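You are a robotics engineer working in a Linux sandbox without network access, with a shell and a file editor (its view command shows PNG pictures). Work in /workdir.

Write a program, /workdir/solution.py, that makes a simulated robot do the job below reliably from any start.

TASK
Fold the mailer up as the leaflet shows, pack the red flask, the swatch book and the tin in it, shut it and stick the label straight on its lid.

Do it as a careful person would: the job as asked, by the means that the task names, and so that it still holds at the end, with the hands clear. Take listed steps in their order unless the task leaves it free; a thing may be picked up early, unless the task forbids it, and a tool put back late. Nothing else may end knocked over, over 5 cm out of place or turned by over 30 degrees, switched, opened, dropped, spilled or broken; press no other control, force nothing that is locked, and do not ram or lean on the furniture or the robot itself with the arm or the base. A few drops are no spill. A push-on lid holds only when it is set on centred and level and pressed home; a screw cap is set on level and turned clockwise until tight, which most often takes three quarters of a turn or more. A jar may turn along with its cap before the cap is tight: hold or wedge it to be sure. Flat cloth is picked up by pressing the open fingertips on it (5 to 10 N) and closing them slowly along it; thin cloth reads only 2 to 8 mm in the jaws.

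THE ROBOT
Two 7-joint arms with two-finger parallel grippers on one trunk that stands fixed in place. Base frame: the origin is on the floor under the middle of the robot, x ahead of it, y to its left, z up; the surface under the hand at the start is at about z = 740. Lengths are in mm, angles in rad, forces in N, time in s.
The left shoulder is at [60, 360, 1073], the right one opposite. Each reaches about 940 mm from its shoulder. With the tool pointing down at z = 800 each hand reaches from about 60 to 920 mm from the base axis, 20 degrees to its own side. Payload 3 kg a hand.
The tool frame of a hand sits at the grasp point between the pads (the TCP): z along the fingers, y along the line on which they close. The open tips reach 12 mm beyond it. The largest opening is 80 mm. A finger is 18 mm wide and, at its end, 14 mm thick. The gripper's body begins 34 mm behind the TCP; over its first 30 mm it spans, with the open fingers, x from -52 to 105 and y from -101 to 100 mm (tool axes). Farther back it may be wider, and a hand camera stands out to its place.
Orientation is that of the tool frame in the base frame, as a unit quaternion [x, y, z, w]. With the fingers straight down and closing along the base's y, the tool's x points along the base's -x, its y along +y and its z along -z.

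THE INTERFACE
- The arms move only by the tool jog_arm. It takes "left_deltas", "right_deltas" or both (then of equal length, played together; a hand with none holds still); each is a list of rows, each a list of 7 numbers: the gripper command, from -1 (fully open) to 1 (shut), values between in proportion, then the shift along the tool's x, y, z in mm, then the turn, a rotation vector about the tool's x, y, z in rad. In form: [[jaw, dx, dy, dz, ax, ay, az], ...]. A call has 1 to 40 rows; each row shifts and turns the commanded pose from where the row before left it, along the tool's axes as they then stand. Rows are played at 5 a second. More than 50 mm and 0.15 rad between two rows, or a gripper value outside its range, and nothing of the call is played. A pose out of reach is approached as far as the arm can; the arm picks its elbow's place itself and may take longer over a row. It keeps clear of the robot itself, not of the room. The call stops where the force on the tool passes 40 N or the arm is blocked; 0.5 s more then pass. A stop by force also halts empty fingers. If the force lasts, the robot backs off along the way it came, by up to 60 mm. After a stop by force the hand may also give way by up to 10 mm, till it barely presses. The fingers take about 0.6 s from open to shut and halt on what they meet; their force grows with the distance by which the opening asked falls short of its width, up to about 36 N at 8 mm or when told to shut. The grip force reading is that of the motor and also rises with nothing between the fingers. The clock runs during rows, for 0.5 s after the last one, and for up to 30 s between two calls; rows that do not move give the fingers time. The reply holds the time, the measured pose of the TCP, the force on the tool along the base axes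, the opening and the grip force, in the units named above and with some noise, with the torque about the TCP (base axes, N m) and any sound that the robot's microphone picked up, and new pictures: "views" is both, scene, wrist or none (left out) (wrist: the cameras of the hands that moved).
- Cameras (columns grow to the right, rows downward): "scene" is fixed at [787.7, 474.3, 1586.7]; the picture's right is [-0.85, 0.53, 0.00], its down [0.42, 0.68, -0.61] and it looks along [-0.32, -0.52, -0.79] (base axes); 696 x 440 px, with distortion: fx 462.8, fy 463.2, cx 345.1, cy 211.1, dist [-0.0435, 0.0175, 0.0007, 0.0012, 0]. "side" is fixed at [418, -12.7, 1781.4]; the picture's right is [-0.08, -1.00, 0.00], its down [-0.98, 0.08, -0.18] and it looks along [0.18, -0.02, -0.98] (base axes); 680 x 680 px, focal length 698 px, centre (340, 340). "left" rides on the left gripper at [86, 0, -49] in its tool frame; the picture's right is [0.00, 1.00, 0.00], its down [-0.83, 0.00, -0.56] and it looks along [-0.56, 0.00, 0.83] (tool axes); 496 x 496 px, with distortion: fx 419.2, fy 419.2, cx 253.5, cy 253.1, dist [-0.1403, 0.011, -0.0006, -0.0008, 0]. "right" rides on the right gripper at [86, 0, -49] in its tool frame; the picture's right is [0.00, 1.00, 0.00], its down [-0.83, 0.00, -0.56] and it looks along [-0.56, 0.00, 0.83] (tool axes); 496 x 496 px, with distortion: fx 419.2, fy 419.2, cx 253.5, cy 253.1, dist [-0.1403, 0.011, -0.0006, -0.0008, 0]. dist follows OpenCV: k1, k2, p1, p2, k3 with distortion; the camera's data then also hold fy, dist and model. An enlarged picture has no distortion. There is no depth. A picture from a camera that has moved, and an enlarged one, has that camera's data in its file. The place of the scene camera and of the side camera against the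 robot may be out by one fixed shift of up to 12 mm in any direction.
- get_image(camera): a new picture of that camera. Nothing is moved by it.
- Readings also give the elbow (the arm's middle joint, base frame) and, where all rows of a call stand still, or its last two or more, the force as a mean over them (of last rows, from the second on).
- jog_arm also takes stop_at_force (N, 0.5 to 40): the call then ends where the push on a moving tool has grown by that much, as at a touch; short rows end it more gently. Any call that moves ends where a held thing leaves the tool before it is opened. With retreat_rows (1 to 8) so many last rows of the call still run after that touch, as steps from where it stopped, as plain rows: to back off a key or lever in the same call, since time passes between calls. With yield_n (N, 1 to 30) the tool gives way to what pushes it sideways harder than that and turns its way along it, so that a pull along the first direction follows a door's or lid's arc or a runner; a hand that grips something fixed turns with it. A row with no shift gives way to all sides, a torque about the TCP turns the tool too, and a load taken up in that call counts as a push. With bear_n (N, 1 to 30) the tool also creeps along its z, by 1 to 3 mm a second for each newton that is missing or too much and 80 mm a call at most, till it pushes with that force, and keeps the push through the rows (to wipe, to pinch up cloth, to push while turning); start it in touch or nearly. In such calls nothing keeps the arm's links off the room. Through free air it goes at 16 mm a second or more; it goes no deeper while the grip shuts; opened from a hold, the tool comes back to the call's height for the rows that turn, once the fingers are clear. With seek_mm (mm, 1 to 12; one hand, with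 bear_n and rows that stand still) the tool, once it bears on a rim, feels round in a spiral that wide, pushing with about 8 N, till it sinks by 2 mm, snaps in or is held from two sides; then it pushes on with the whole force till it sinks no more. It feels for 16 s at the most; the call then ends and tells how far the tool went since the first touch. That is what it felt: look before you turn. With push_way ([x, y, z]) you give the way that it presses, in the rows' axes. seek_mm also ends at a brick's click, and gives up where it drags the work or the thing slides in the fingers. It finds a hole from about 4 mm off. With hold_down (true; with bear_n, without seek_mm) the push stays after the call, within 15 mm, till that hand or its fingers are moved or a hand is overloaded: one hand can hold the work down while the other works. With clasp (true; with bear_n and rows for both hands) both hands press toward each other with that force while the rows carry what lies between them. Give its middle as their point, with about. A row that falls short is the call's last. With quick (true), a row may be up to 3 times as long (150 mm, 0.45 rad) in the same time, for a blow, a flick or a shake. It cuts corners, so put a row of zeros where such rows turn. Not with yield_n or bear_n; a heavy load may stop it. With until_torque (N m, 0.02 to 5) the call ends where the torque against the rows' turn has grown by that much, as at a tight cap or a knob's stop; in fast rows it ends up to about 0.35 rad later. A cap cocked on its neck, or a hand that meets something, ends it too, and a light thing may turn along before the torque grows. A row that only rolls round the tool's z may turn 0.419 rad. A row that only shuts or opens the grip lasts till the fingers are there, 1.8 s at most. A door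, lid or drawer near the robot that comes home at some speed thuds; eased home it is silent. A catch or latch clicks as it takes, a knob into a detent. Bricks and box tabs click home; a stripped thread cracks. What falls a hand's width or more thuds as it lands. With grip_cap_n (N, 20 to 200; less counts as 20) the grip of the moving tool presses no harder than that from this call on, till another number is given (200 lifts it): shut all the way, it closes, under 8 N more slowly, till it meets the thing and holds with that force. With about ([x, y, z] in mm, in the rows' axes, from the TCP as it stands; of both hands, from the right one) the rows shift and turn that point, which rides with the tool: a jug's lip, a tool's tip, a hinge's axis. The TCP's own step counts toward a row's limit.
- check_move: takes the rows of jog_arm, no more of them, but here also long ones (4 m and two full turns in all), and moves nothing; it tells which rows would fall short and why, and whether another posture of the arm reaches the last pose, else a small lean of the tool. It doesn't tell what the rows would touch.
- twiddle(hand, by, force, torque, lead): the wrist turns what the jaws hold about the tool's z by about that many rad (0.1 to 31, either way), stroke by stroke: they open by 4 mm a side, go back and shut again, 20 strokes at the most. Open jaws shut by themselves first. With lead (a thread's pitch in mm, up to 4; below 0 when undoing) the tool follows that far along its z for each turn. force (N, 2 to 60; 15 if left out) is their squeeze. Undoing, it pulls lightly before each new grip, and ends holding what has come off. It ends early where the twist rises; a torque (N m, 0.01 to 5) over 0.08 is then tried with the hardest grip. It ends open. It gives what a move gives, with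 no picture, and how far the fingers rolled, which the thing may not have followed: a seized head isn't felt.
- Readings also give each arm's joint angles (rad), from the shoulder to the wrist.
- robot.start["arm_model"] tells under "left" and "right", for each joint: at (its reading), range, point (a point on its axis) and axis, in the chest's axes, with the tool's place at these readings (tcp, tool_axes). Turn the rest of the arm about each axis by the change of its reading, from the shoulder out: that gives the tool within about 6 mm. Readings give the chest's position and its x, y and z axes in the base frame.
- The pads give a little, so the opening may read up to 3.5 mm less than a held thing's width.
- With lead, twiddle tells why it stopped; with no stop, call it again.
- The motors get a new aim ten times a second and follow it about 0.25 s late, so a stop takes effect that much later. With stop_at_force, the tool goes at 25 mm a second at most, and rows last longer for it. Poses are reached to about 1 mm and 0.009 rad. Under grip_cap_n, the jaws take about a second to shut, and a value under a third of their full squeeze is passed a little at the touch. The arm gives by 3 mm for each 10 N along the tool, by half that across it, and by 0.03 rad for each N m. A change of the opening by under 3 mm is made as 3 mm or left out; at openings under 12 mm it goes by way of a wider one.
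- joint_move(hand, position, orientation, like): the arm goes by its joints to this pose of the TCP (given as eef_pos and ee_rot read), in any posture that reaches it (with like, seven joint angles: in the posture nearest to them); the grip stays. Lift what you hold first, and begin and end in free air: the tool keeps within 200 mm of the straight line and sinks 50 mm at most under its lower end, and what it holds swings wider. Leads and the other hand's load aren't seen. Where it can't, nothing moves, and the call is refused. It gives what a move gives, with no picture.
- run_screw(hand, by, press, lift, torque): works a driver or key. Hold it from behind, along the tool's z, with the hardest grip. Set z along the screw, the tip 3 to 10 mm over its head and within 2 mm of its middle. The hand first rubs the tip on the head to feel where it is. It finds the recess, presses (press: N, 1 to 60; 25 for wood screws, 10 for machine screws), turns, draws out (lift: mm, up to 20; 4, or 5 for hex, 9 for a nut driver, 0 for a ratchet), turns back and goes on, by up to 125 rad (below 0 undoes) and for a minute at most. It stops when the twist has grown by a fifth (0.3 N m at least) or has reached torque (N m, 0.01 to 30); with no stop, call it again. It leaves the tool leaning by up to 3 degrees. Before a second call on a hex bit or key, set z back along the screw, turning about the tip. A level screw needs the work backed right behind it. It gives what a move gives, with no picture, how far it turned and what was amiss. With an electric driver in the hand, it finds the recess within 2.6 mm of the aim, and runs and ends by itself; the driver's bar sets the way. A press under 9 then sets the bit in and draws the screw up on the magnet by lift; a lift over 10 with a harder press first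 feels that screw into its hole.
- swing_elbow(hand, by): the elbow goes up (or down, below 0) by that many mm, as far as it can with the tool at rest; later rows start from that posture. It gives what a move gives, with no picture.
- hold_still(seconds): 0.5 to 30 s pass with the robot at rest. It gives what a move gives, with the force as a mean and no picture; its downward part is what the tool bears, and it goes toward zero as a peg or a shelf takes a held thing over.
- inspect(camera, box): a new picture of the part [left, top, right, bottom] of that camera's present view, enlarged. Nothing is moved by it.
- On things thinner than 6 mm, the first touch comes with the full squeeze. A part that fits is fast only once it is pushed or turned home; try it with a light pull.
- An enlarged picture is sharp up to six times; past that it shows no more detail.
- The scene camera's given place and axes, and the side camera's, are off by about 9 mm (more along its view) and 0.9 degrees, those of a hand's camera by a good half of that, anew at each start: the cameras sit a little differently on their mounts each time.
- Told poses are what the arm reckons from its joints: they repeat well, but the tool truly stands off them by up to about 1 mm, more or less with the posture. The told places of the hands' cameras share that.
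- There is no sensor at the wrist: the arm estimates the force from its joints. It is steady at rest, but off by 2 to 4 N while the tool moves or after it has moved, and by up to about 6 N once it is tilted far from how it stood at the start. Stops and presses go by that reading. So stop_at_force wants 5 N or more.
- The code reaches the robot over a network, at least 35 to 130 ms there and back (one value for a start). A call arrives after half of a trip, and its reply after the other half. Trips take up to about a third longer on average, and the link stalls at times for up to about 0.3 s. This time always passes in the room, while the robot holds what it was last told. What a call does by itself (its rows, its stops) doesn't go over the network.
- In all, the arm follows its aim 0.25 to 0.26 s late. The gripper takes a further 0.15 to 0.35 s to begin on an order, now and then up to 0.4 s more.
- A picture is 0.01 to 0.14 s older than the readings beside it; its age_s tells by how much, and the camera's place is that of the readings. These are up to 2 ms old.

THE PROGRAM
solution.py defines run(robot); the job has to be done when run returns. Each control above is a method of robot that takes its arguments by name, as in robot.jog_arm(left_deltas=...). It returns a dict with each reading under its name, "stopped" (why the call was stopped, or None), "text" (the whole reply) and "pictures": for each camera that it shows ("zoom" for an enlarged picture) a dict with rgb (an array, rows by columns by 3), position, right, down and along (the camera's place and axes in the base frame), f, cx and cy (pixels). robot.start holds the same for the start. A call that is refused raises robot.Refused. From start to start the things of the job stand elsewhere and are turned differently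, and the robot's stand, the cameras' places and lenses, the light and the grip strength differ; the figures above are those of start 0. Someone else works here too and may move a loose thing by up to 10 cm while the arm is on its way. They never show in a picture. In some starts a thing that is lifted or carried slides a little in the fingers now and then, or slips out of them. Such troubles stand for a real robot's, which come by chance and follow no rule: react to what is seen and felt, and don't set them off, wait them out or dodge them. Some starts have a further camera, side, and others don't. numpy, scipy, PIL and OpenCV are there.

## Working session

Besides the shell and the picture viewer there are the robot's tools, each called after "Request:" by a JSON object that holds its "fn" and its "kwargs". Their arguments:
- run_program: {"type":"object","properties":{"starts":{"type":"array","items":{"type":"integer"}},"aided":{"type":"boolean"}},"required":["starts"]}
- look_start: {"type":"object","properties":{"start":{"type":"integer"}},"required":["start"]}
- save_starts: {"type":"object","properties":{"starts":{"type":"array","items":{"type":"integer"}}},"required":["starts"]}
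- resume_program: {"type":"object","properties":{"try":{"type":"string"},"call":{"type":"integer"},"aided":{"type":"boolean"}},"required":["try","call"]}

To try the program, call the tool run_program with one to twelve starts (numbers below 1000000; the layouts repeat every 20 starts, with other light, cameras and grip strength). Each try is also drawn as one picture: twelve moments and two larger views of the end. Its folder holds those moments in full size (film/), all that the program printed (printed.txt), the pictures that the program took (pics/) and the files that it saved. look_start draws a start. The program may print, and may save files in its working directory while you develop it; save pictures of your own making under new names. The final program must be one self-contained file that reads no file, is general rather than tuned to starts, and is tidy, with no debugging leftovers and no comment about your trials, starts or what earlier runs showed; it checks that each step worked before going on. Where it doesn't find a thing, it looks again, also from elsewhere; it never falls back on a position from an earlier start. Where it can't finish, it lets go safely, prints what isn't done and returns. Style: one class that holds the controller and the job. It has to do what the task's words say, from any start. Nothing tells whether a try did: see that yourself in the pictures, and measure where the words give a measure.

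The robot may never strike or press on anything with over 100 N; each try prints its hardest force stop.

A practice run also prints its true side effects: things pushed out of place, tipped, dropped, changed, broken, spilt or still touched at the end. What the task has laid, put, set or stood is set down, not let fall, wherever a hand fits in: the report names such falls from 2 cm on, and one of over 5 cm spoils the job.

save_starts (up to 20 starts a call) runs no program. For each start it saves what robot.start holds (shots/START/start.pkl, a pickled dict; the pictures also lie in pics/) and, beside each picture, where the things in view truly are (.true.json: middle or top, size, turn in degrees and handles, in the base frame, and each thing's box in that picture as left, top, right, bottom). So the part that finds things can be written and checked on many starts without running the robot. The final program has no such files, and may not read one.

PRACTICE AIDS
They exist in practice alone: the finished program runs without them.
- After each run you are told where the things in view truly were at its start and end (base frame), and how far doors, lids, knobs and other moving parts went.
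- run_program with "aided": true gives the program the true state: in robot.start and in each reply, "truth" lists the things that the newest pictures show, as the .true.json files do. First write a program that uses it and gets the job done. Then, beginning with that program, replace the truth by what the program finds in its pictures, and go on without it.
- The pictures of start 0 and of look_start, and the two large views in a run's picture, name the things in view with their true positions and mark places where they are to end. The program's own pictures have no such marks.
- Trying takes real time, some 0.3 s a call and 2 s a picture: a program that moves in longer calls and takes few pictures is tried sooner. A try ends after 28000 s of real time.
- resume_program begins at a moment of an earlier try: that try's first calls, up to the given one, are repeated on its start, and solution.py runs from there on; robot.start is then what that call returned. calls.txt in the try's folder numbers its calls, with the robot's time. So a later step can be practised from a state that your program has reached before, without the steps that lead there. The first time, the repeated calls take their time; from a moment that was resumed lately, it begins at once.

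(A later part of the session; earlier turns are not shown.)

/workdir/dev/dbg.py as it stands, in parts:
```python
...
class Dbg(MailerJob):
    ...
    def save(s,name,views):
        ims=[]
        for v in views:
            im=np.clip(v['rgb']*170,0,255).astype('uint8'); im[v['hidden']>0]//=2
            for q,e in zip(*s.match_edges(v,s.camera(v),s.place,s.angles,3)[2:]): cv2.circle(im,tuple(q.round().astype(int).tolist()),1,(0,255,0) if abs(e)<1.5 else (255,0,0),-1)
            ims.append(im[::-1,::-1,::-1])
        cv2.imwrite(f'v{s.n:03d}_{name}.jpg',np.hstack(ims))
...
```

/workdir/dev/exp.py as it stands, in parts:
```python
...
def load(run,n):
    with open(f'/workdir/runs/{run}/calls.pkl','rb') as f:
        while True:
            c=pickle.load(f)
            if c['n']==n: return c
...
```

```bash
cd /workdir; ls runs/118_start217/pics | tail -50 | tr '\n' ' '; echo; tail -120 runs/118_start217/calls.txt | grep -n -E 'get_image|hold' | tr '\n' ';'; echo; cat src/75_items.py
```

```text
490_left.json 490_left.png 511_left.json 511_left.png 513_left.json 513_left.png 515_right.json 515_right.png 521_left.json 521_left.png 523_left.json 523_left.png 536_left.json 536_left.png 538_left.json 538_left.png 564_left.json 564_left.png 566_left.json 566_left.png 568_right.json 568_right.png 573_left.json 573_left.png 575_left.json 575_left.png 596_left.json 596_left.png 598_left.json 598_left.png 600_right.json 600_right.png 604_left.json 604_left.png 638_left.json 638_left.png 640_right.json 640_right.png 643_right.json 643_right.png 654_right.json 654_right.png 661_right.json 661_right.png 666_left.json 666_left.png 668_left.json 668_left.png 689_left.json 689_left.png 
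2:521 1110.7 s get_image;22:541 1140.3 s get_image;24:543 1142.7 s get_image;26:545 1145.3 s get_image;30:549 1152.4 s get_image;57:576 1198.0 s hold_still;63:582 1207.9 s get_image;65:584 1209.5 s get_image;68:587 1216.8 s get_image;79:598 1225.6 s get_image;86:605 1247.5 s get_image;90:609 1255.4 s get_image;92:611 1257.6 s get_image;113:632 1302.4 s get_image;

    # ------------------------------------------------------------------ handling the items

    def grasps(self, name, lean):
        """Costs and poses of the ways to take an item with the tool at that lean."""
        (x, y, yaw), options = self.things[name], []
        grasp = pose((12 * (name != "tin"), 0, GRASP_HEIGHT[name]), upright(0, lean))
        for angle in range(0, 360, 30 if name == "tin" else 180):
            tool = on_table(x, y, yaw + 90 + angle) @ grasp
            cost = sum((0.5 if other in ITEMS else 3) * max(depth + 6, 0) ** 2 for other, depth
                       in self.overlaps(hand_discs(tool, 2 * ITEMS[name][0] + 14)).items() if other != name)
            cost += 15 * (name == "red flask" and angle > 0) + 0.05 * abs(wrap(heading(tool[:3, 0]) - 160))
            clash = self.hand_clash(tool, 2 * ITEMS[name][0] + 14)
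            options.append((cost + 3 * clash ** 2 if clash < 6 else np.inf, tool))
        return options

    def is_hemmed_in(self, name):
        """Whether the mailer stands in the way of most grasps of an item."""
        return np.mean([np.isinf(cost) for cost, _ in self.grasps(name, 0)]) > 0.6

    def back_off(self, name):
        """Carries the mailer straight away from an item."""
        places = self.place + grid(range(-180, 181, 20), range(-180, 181, 20), (-25, 0, 25))
        ways, (x, y, _) = np.linspace(self.place, places, 9, axis=1)[:, 1:], self.things[name]
        costs = (self.crowding(shifted(self.card_discs(4), ways[:, 1:]).reshape(len(ways), -1, 4), 3000)
                 + self.card_clash([(x, y, 20, 126), wrist_disc(pose((x, y, TABLE + 18), upright(0)))], places) ** 2
                 + self.overhang(places, grid((-93, 93), (-57, 57)), 15) + (375 - places[:, 0]).clip(0) ** 2
                 + sum(np.linalg.norm((places - near) * (1, 1, 1.5), axis=1) for near in (self.place, WORK_PLACE)))
        self.take_along(ways[costs.argmin()], list(itertools.product(HANDS, (-1, 1))))
        self.let_go({})

    def card_clash(self, spots, places):
        """For each place of the mailer: how deep these discs reach into the panels that stand up."""
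        card = shifted(self.card_discs(1), places)
        return np.max([(radius + 4 - np.hypot(card[..., 0] - x, card[..., 1] - y)) * (card[..., 2] > max(height, 6))
                       for x, y, height, radius in spots], axis=(0, 2))

    def hand_clash(self, tool, opening, *load):
        """How deep a hand, its wrist or the discs of its load reach into the mailer."""
        return self.card_clash([*hand_discs(tool, opening), wrist_disc(tool), *load], self.place)[0]

    def reach_for(self, name, ways):
        """Brings a hand over an item in the best of the ways (cost, hand, lean, poses to carry it through).

        Returns that hand, those poses and the grasp.
        """
        for _ in range(4):
            options, grasps = [], {lean: self.grasps(name, lean) for _, _, lean, _ in ways}
            for cost, hand, lean, onward in ways:
                for clash, tool in grasps[lean]:
                    path = [raised(tool, 85), tool, *self.low_route(hand, raised(tool, 26), onward[0]), *onward]
                    options.append((cost + clash + 3 * len(path), [(hand, path)], (hand, lean, onward, path)))
            hand, lean, onward, path = self.choose(options, f"the {name} is out of reach")
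            self.park(OTHER[hand])
            self.travel(hand, path, 2 * ITEMS[name][0] + 14)
            likeness, place = self.spot(name, self.snap(hand), self.things[name], (30, 30))
            if likeness < CONFIRMED:
                self.locate([name])
                self.park(*HANDS)
                continue
            moved, self.things[name] = np.linalg.norm((place - self.things[name])[:2]), place
            if moved < 8:
                return hand, onward, min((tool for _, tool in self.grasps(name, lean)),
                                         key=lambda tool: apart(tool, path[1])[1])
        raise RuntimeError(f"the {name} isn't seen well")

    def is_still_there(self, name, hand):
        """Looks from close by, where the fingers hide part of it, whether an item lies as it did."""
        likeness, place = self.spot(name, self.snap(hand), self.things[name], (15, 15))
        return likeness > CONFIRMED and np.linalg.norm((place - self.things[name])[:2]) < 11

    def pick_up(self, name, ways):
        """Takes an item just off the table; returns the hand, its way on and the item's place in its frame."""
        self.park(*HANDS)
        for _ in range(2):
            hand, onward, tool = self.reach_for(name, ways)
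            self.move(hand, raised(tool, 28), mm=20)
            if self.is_still_there(name, hand):
                break
        self.move(hand, tool, mm=8, wait=1)
        if abs(self.grip(hand, 0) - 2 * ITEMS[name][0]) > 5:
            raise RuntimeError(f"the {name} isn't in the fingers")
        self.carry(hand, name, [raised(tool, 26)], 8)
        return hand, onward, np.linalg.inv(tool) @ on_table(*self.things[name])

    def carry(self, hand, name, path, mm):
        """Moves an item along a path and checks that it is still held."""
        self.move(hand, path, mm=mm, wait=1, loaded=True)
        if abs(self.state[hand + "_opening"] - 2 * ITEMS[name][0]) > 5:
            raise RuntimeError(f"the {name} slipped")

    def low_route(self, hand, start, goal):
        """A level way for a hand, with its lean kept, from a pose to above or below another."""
        lean = pose(rotation=upright(heading(start[:3, 0])).T @ start[:3, :3])
        route = self.route(hand, start @ lean.T, goal @ lean.T)
        return [raised(tool, start[2, 3] - tool[2, 3]) @ lean for tool in route]

    def clear_route(self, hand, goal):
        """The low route to a goal, or one over the mailer where that is in the way of the hand or its item."""
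        route = self.low_route(hand, self.aim[hand], goal)
        for tool, _ in self.cut(hand, route, 25, 0.2)[2:]:
            if self.hand_clash(tool, 50, (*tool[:2, 3], 24, 35)) > 10:
                return [over(self.aim[hand]), *map(over, route), route[-1]]
        return route

    def from_shoulder(self, places):
        return np.linalg.norm(places[..., :2] - self.arms["left"]["points"][0, :2], axis=-1)

    def put_aside(self, name, spots):
        """Moves an item to a free place, away from these discs and from where the mailer will be."""
        if self.is_hemmed_in(name):
            self.back_off(name)
        places = grid(np.arange(max(self.edge + 45, 300), 800, 15), np.arange(60, 560, 15), (180, 150, 120, 90))
        own = np.vstack([hand_discs(pose((0, 0, TABLE + 19), upright(0)), 70), discs([(-58, 34, -26, 26, 0)])])
        costs = self.crowding(shifted(own, places), 3000, name)
        for zone, weight in ((spots, 3), (self.future_discs(), 0.15)):
            gaps = cKDTree(zone[zone[:, 2] < 20, :2]).query(shifted(own[own[:, 2] < 20], places)[..., :2])[0]
            costs += weight * (42 - gaps.min(axis=1)).clip(0) ** 2
        costs += 0.3 * np.linalg.norm((places - self.things[name])[:, :2], axis=1) + 0.2 * (180 - places[:, 2])
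        costs += 8 * (np.abs(self.from_shoulder(places) - 540) - 160).clip(0)
        ways = []
        for (cost, (x, y, yaw)), hand, lean in itertools.product(unlike(costs, places, 7), HANDS, (0, 15, -15)):
            goal = pose((x, y, TABLE + GRASP_HEIGHT[name]), upright(yaw, lean))
            cost += 2 * abs(lean) + 30 * (hand == "right") + 3 * self.hand_clash(goal, 60) ** 2
            ways.append((cost, hand, lean, [goal, over(goal)]))
        hand, (goal, _), held = self.pick_up(name, ways)
        self.carry(hand, name, self.clear_route(hand, goal), 25)
        self.carry(hand, name, [raised(goal, 6)], 8)
        self.move(hand, goal, mm=2, wait=1)
        self.grip(hand, 2 * ITEMS[name][0] + 14)
        self.move(hand, raised(goal, 85), mm=20)
        lies = goal @ held
        self.things[name] = vec(*lies[:2, 3], heading(lies[:3, 0]))

    def future_discs(self):
        """Where the mailer and the hands are likely to need the table later on."""
        flaps = discs([(-211, 211, -62, 66, 0)])
        zones = [shifted(discs(BLANK), self.place)]
        if self.angles["back"] < 45:
            _, place = min((self.places_for_back(hand)[0] for hand in HANDS), key=lambda option: option[0])
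            zones.append(shifted(discs(BLANK + BACK_ZONE), place))
        for zone in (discs(SIDE_ZONE, side) for side in (-1, 1)):
            zones.append(shifted(np.vstack([zone, flaps]), self.best_places(zone, WORK_PLACE, 21)[0][1]))
        return np.hstack(zones)[0]

    def lies_in_box(self, name):
        """Looks into the box for an item."""
        frame = on_table(*self.place)
        for side in (0, 25):
            self.travel("left", frame @ viewpoint((0, 0, 20), -90 - side, 8 + side / 3, 330))
            view = self.snap("left")
            likeness, place = max((self.spot(name, view, self.place, (75, 75), lift) for lift in (CARD, CARD + 18)),
                                  key=lambda match: match[0])
            x, y, _ = apply(np.linalg.inv(frame), (*place[:2], 0))
            if likeness > CONFIRMED and abs(x) < 72 and abs(y) < 35:
                return True
        return False

    def spread(self):
        """With the fingers that have laid the swatch book, pushes it and the flask apart for the tin."""
        (x, z), start = PLACE_IN_BOX["swatch book"], self.jaws["left"]
        self.work("left", [(in_box(x - (w - start) / 2, z), w) for w in np.linspace(start, 64, 8)], wait=3)
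        self.work("left", in_box(x - 13, 50), mm=10)
        self.work("left", in_box(-1, 50, -8), 0, wait=3)
        self.work("left", in_box(-1, z, -8), mm=6)
        self.work("left", [(in_box(w / 5 - 1, z, -8), w) for w in np.linspace(0, 28, 8)], wait=3)

    def pack(self, name):
        """Lays an item in its place in the box; where that is taken, on top of what is there."""
        self.look(*HANDS)
        if name not in self.things:
            if self.lies_in_box(name):
                return
            self.locate([name])
        if self.from_shoulder(self.things[name]) < CRAMPED or self.is_hemmed_in(name):
            self.put_aside(name, shifted(discs([(-260, 120, -120, 150, 0)]), place := self.place)[0])
            self.set_at(place, discs(CLOSING_ZONE), {})
        frame, (x, z), top = on_table(*self.place), PLACE_IN_BOX[name], GRASP_HEIGHT[name] + 25
        start = apply(np.linalg.inv(frame), (*self.things[name][:2], 0))
        onward = posed(frame, [in_box(min(start[0], -230), 45, start[1]), in_box(-230, 45, -50),
                               in_box(-200, 100, -50), in_box(x, 100, -50), in_box(x, 100), in_box(x, 82)])
        self.pick_up(name, [(0, "left", 0, onward)])
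        del self.things[name]
        self.carry("left", name, self.clear_route("left", onward[0]) + onward[1:2], 25)
        self.carry("left", name, onward[2:], 25)
        self.carry("left", name, [frame @ in_box(x, top)], 6)
        taken = np.isfinite(self.feel("left", in_box(x, top), (0, 0, -1), np.linspace(0, top - z, 7)))
        self.grip("left", 2 * ITEMS[name][0] + 6)
        if name == "swatch book" and not taken:
            self.spread()
        self.move("left", raised(self.aim["left"], 24), mm=10)
        self.work("left", [in_box(x, 100), in_box(x, 110, -50)])
        if not self.lies_in_box(name):
            raise RuntimeError(f"the {name} isn't in the box")
```

```bash
cd /workdir; cat > tmp/inbox.py <<'E'
import sys,glob,json,os,re
import numpy as np, cv2
from PIL import Image, ImageDraw
run=sys.argv[1]; tiles=[]; ends=[]
for d in sorted(glob.glob(f'runs/{run}_start*')):
    # last left picture that shows blue, red and white items together = the look into the box
    best=None
    for p in sorted(glob.glob(d+'/pics/*_left.png'),key=lambda p:int(os.path.basename(p).split('_')[0])):
        j=json.load(open(p[:-4]+'.json'))
        im=np.array(Image.open(p).convert('RGB')).astype(float)
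        c=im[150:346,150:346]
        blue=((c[...,2]-c[...,0])>40).sum(); red=((c[...,0]>2.2*c[...,1])&(c[...,0]>70)).sum()
        if blue>150 and red>300 and j['along'][2]<-0.95: best=p
    im=Image.open(best).convert('RGB').crop((88,108,408,388)); ImageDraw.Draw(im).text((4,4),d[-3:]+' '+os.path.basename(best),fill=(255,255,0)); tiles.append(im)
W=Image.new('RGB',(320*4,280*((len(tiles)+3)//4)))
for i,t in enumerate(tiles): W.paste(t,(320*(i%4),280*(i//4)))
W.save('tmp/inbox.png')
E
python tmp/inbox.py 118; for s in 211 215; do echo "== $s"; cat runs/118_start$s/printed.txt; ls runs/118_start$s/film | tr '\n' ' '; done
```

```text
== 211
Trouble: stopped in row 3 (left hand): the held thing left the tool; the commanded pose is now the measured one
The mailer is folded, packed, shut and labelled.
00_0s.png 01_47s.png 02_92s.png 03_141s.png 04_200s.png 05_284s.png 06_449s.png 07_618s.png 08_762s.png 09_899s.png 10_1107s.png 11_1266s.png == 215
Trouble: stopped in row 3 (left hand): the held thing left the tool; the commanded pose is now the measured one
Trouble: stopped in row 7 (left hand): the held thing left the tool; the commanded pose is now the measured one
The mailer is folded, packed, shut and labelled.
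00_0s.png 01_46s.png 02_105s.png 03_153s.png 04_214s.png 05_338s.png 06_467s.png 07_716s.png 08_839s.png 09_990s.png 10_1224s.png 11_1369s.png 
```

View /workdir/tmp/inbox.png

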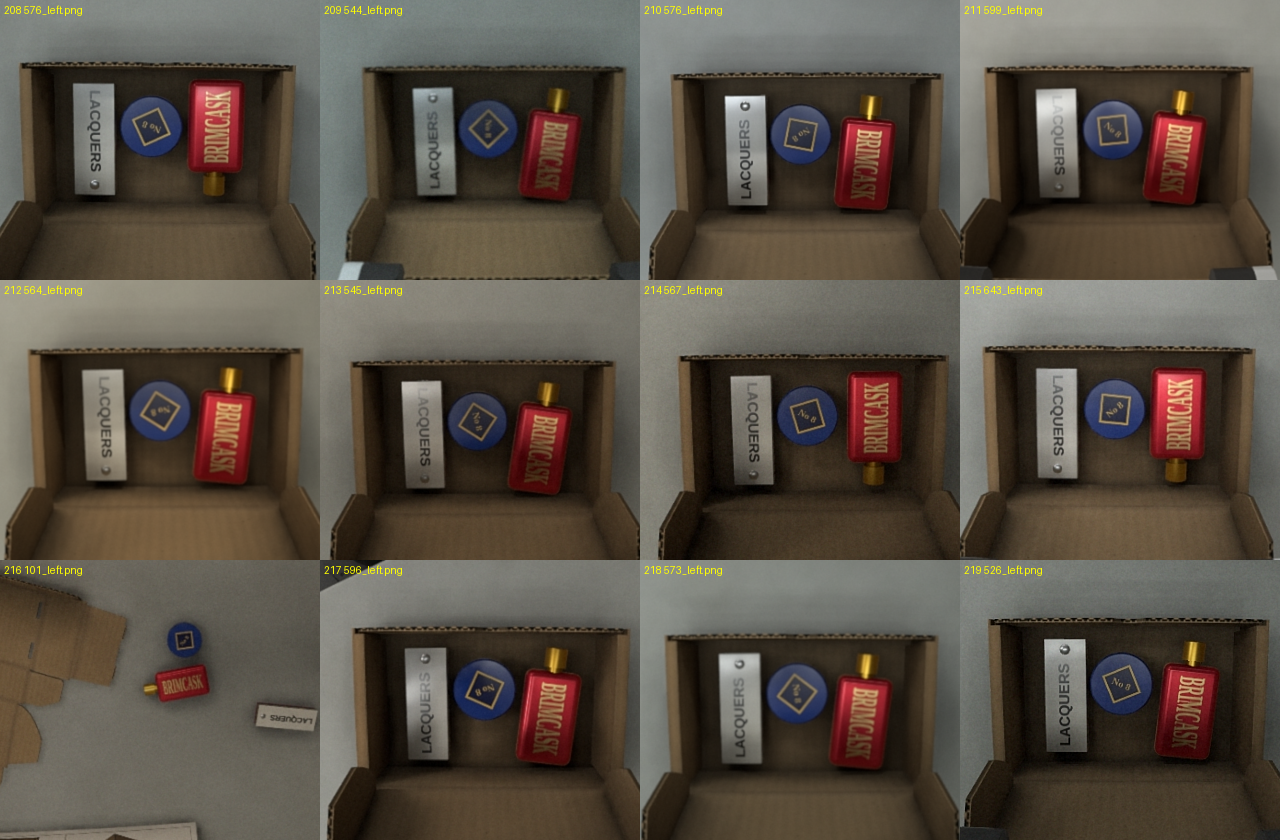

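```bash
cd /workdir; cat > tmp/ends.py <<'E'
import sys,glob,json,os
import numpy as np
from PIL import Image, ImageDraw
run=sys.argv[1]; tiles=[]
for d in sorted(glob.glob(f'runs/{run}_start*')):
    p=sorted(glob.glob(d+'/pics/*.png'),key=lambda p:int(os.path.basename(p).split('_')[0]))[-1]
    im=Image.open(p).convert('RGB').crop((88,108,408,388)); ImageDraw.Draw(im).text((4,4),d[-3:]+' '+os.path.basename(p),fill=(255,255,0)); tiles.append(im)
W=Image.new('RGB',(320*4,280*((len(tiles)+3)//4)))
for i,t in enumerate(tiles): W.paste(t,(320*(i%4),280*(i//4)))
W.save('tmp/ends.png')
E
python tmp/ends.py 118
cat > tmp/slip.py <<'E'
import sys,glob,json,os
import numpy as np
from PIL import Image, ImageDraw
d=sys.argv[1]; lo,hi=int(sys.argv[2]),int(sys.argv[3]); tiles=[]
for p in sorted(glob.glob(d+'/pics/*_left.png'),key=lambda p:int(os.path.basename(p).split('_')[0])):
    n=int(os.path.basename(p).split('_')[0])
    if lo<=n<=hi:
        im=Image.open(p).convert('RGB').resize((160,160)); ImageDraw.Draw(im).text((4,4),str(n),fill=(255,255,0)); tiles.append(im)
W=Image.new('RGB',(160*8,160*((len(tiles)+7)//8)))
for i,t in enumerate(tiles): W.paste(t,(160*(i%8),160*(i//8)))
W.save(sys.argv[4])
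E
python tmp/slip.py runs/118_start211 450 605 tmp/s211.png; python tmp/slip.py runs/118_start215 450 650 tmp/s215.png
```

```text
(no output)
```

View /workdir/tmp/ends.png

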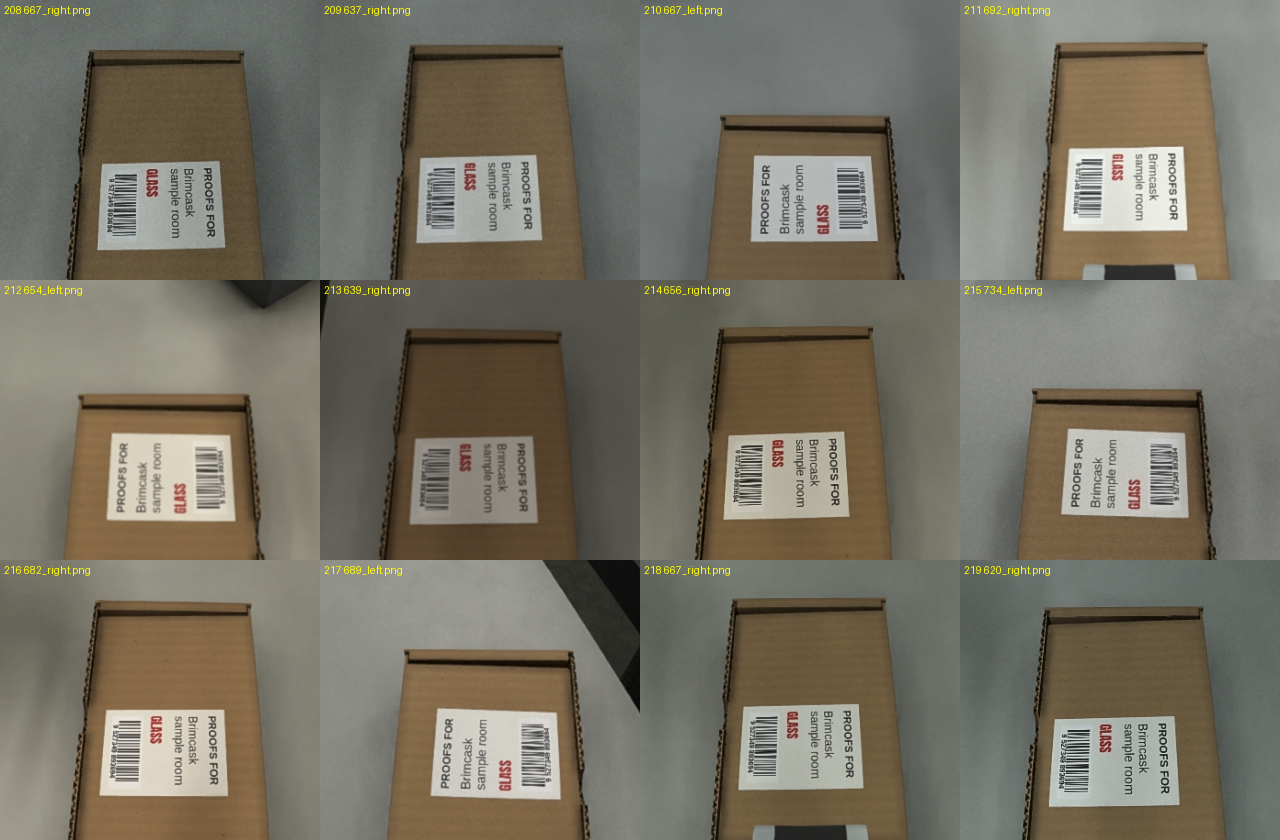

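View /workdir/tmp/s211.png

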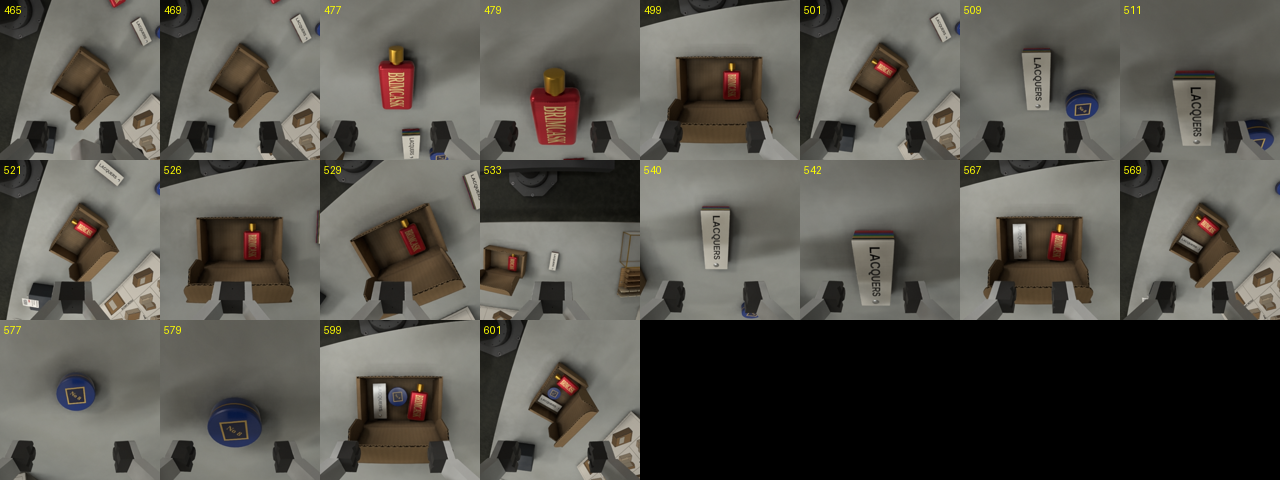

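View /workdir/tmp/s215.png

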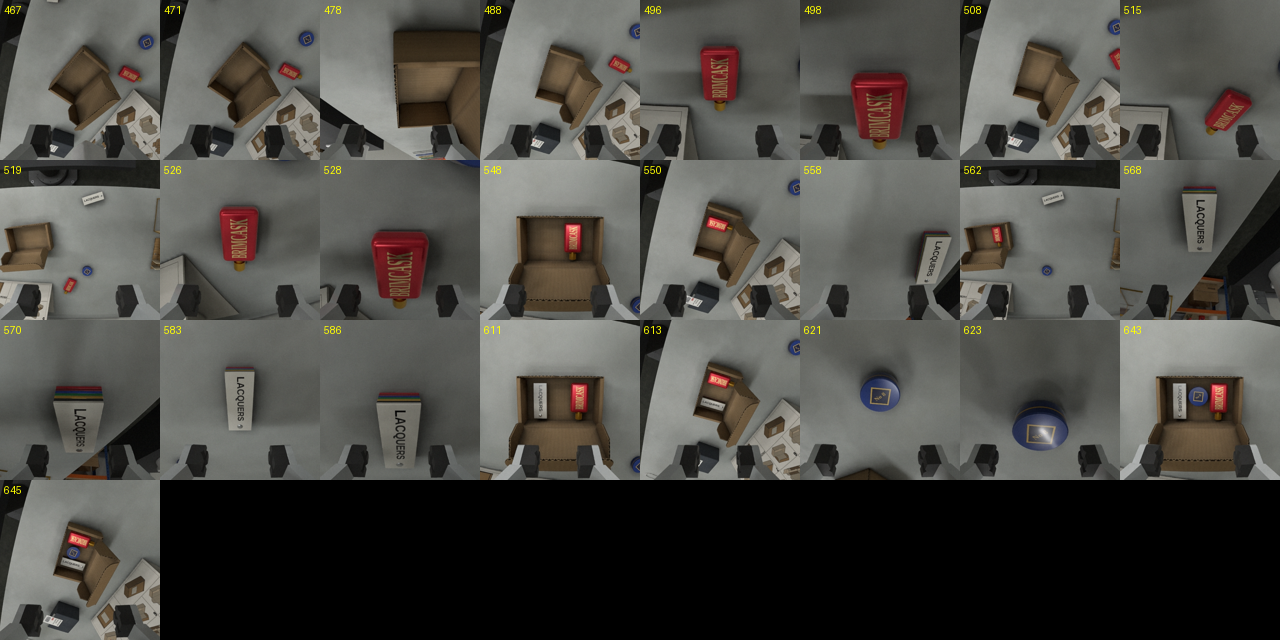

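```bash
cd /workdir; python tmp/slip.py runs/118_start215 0 330 tmp/s215.png
```

```text
(no output)
```

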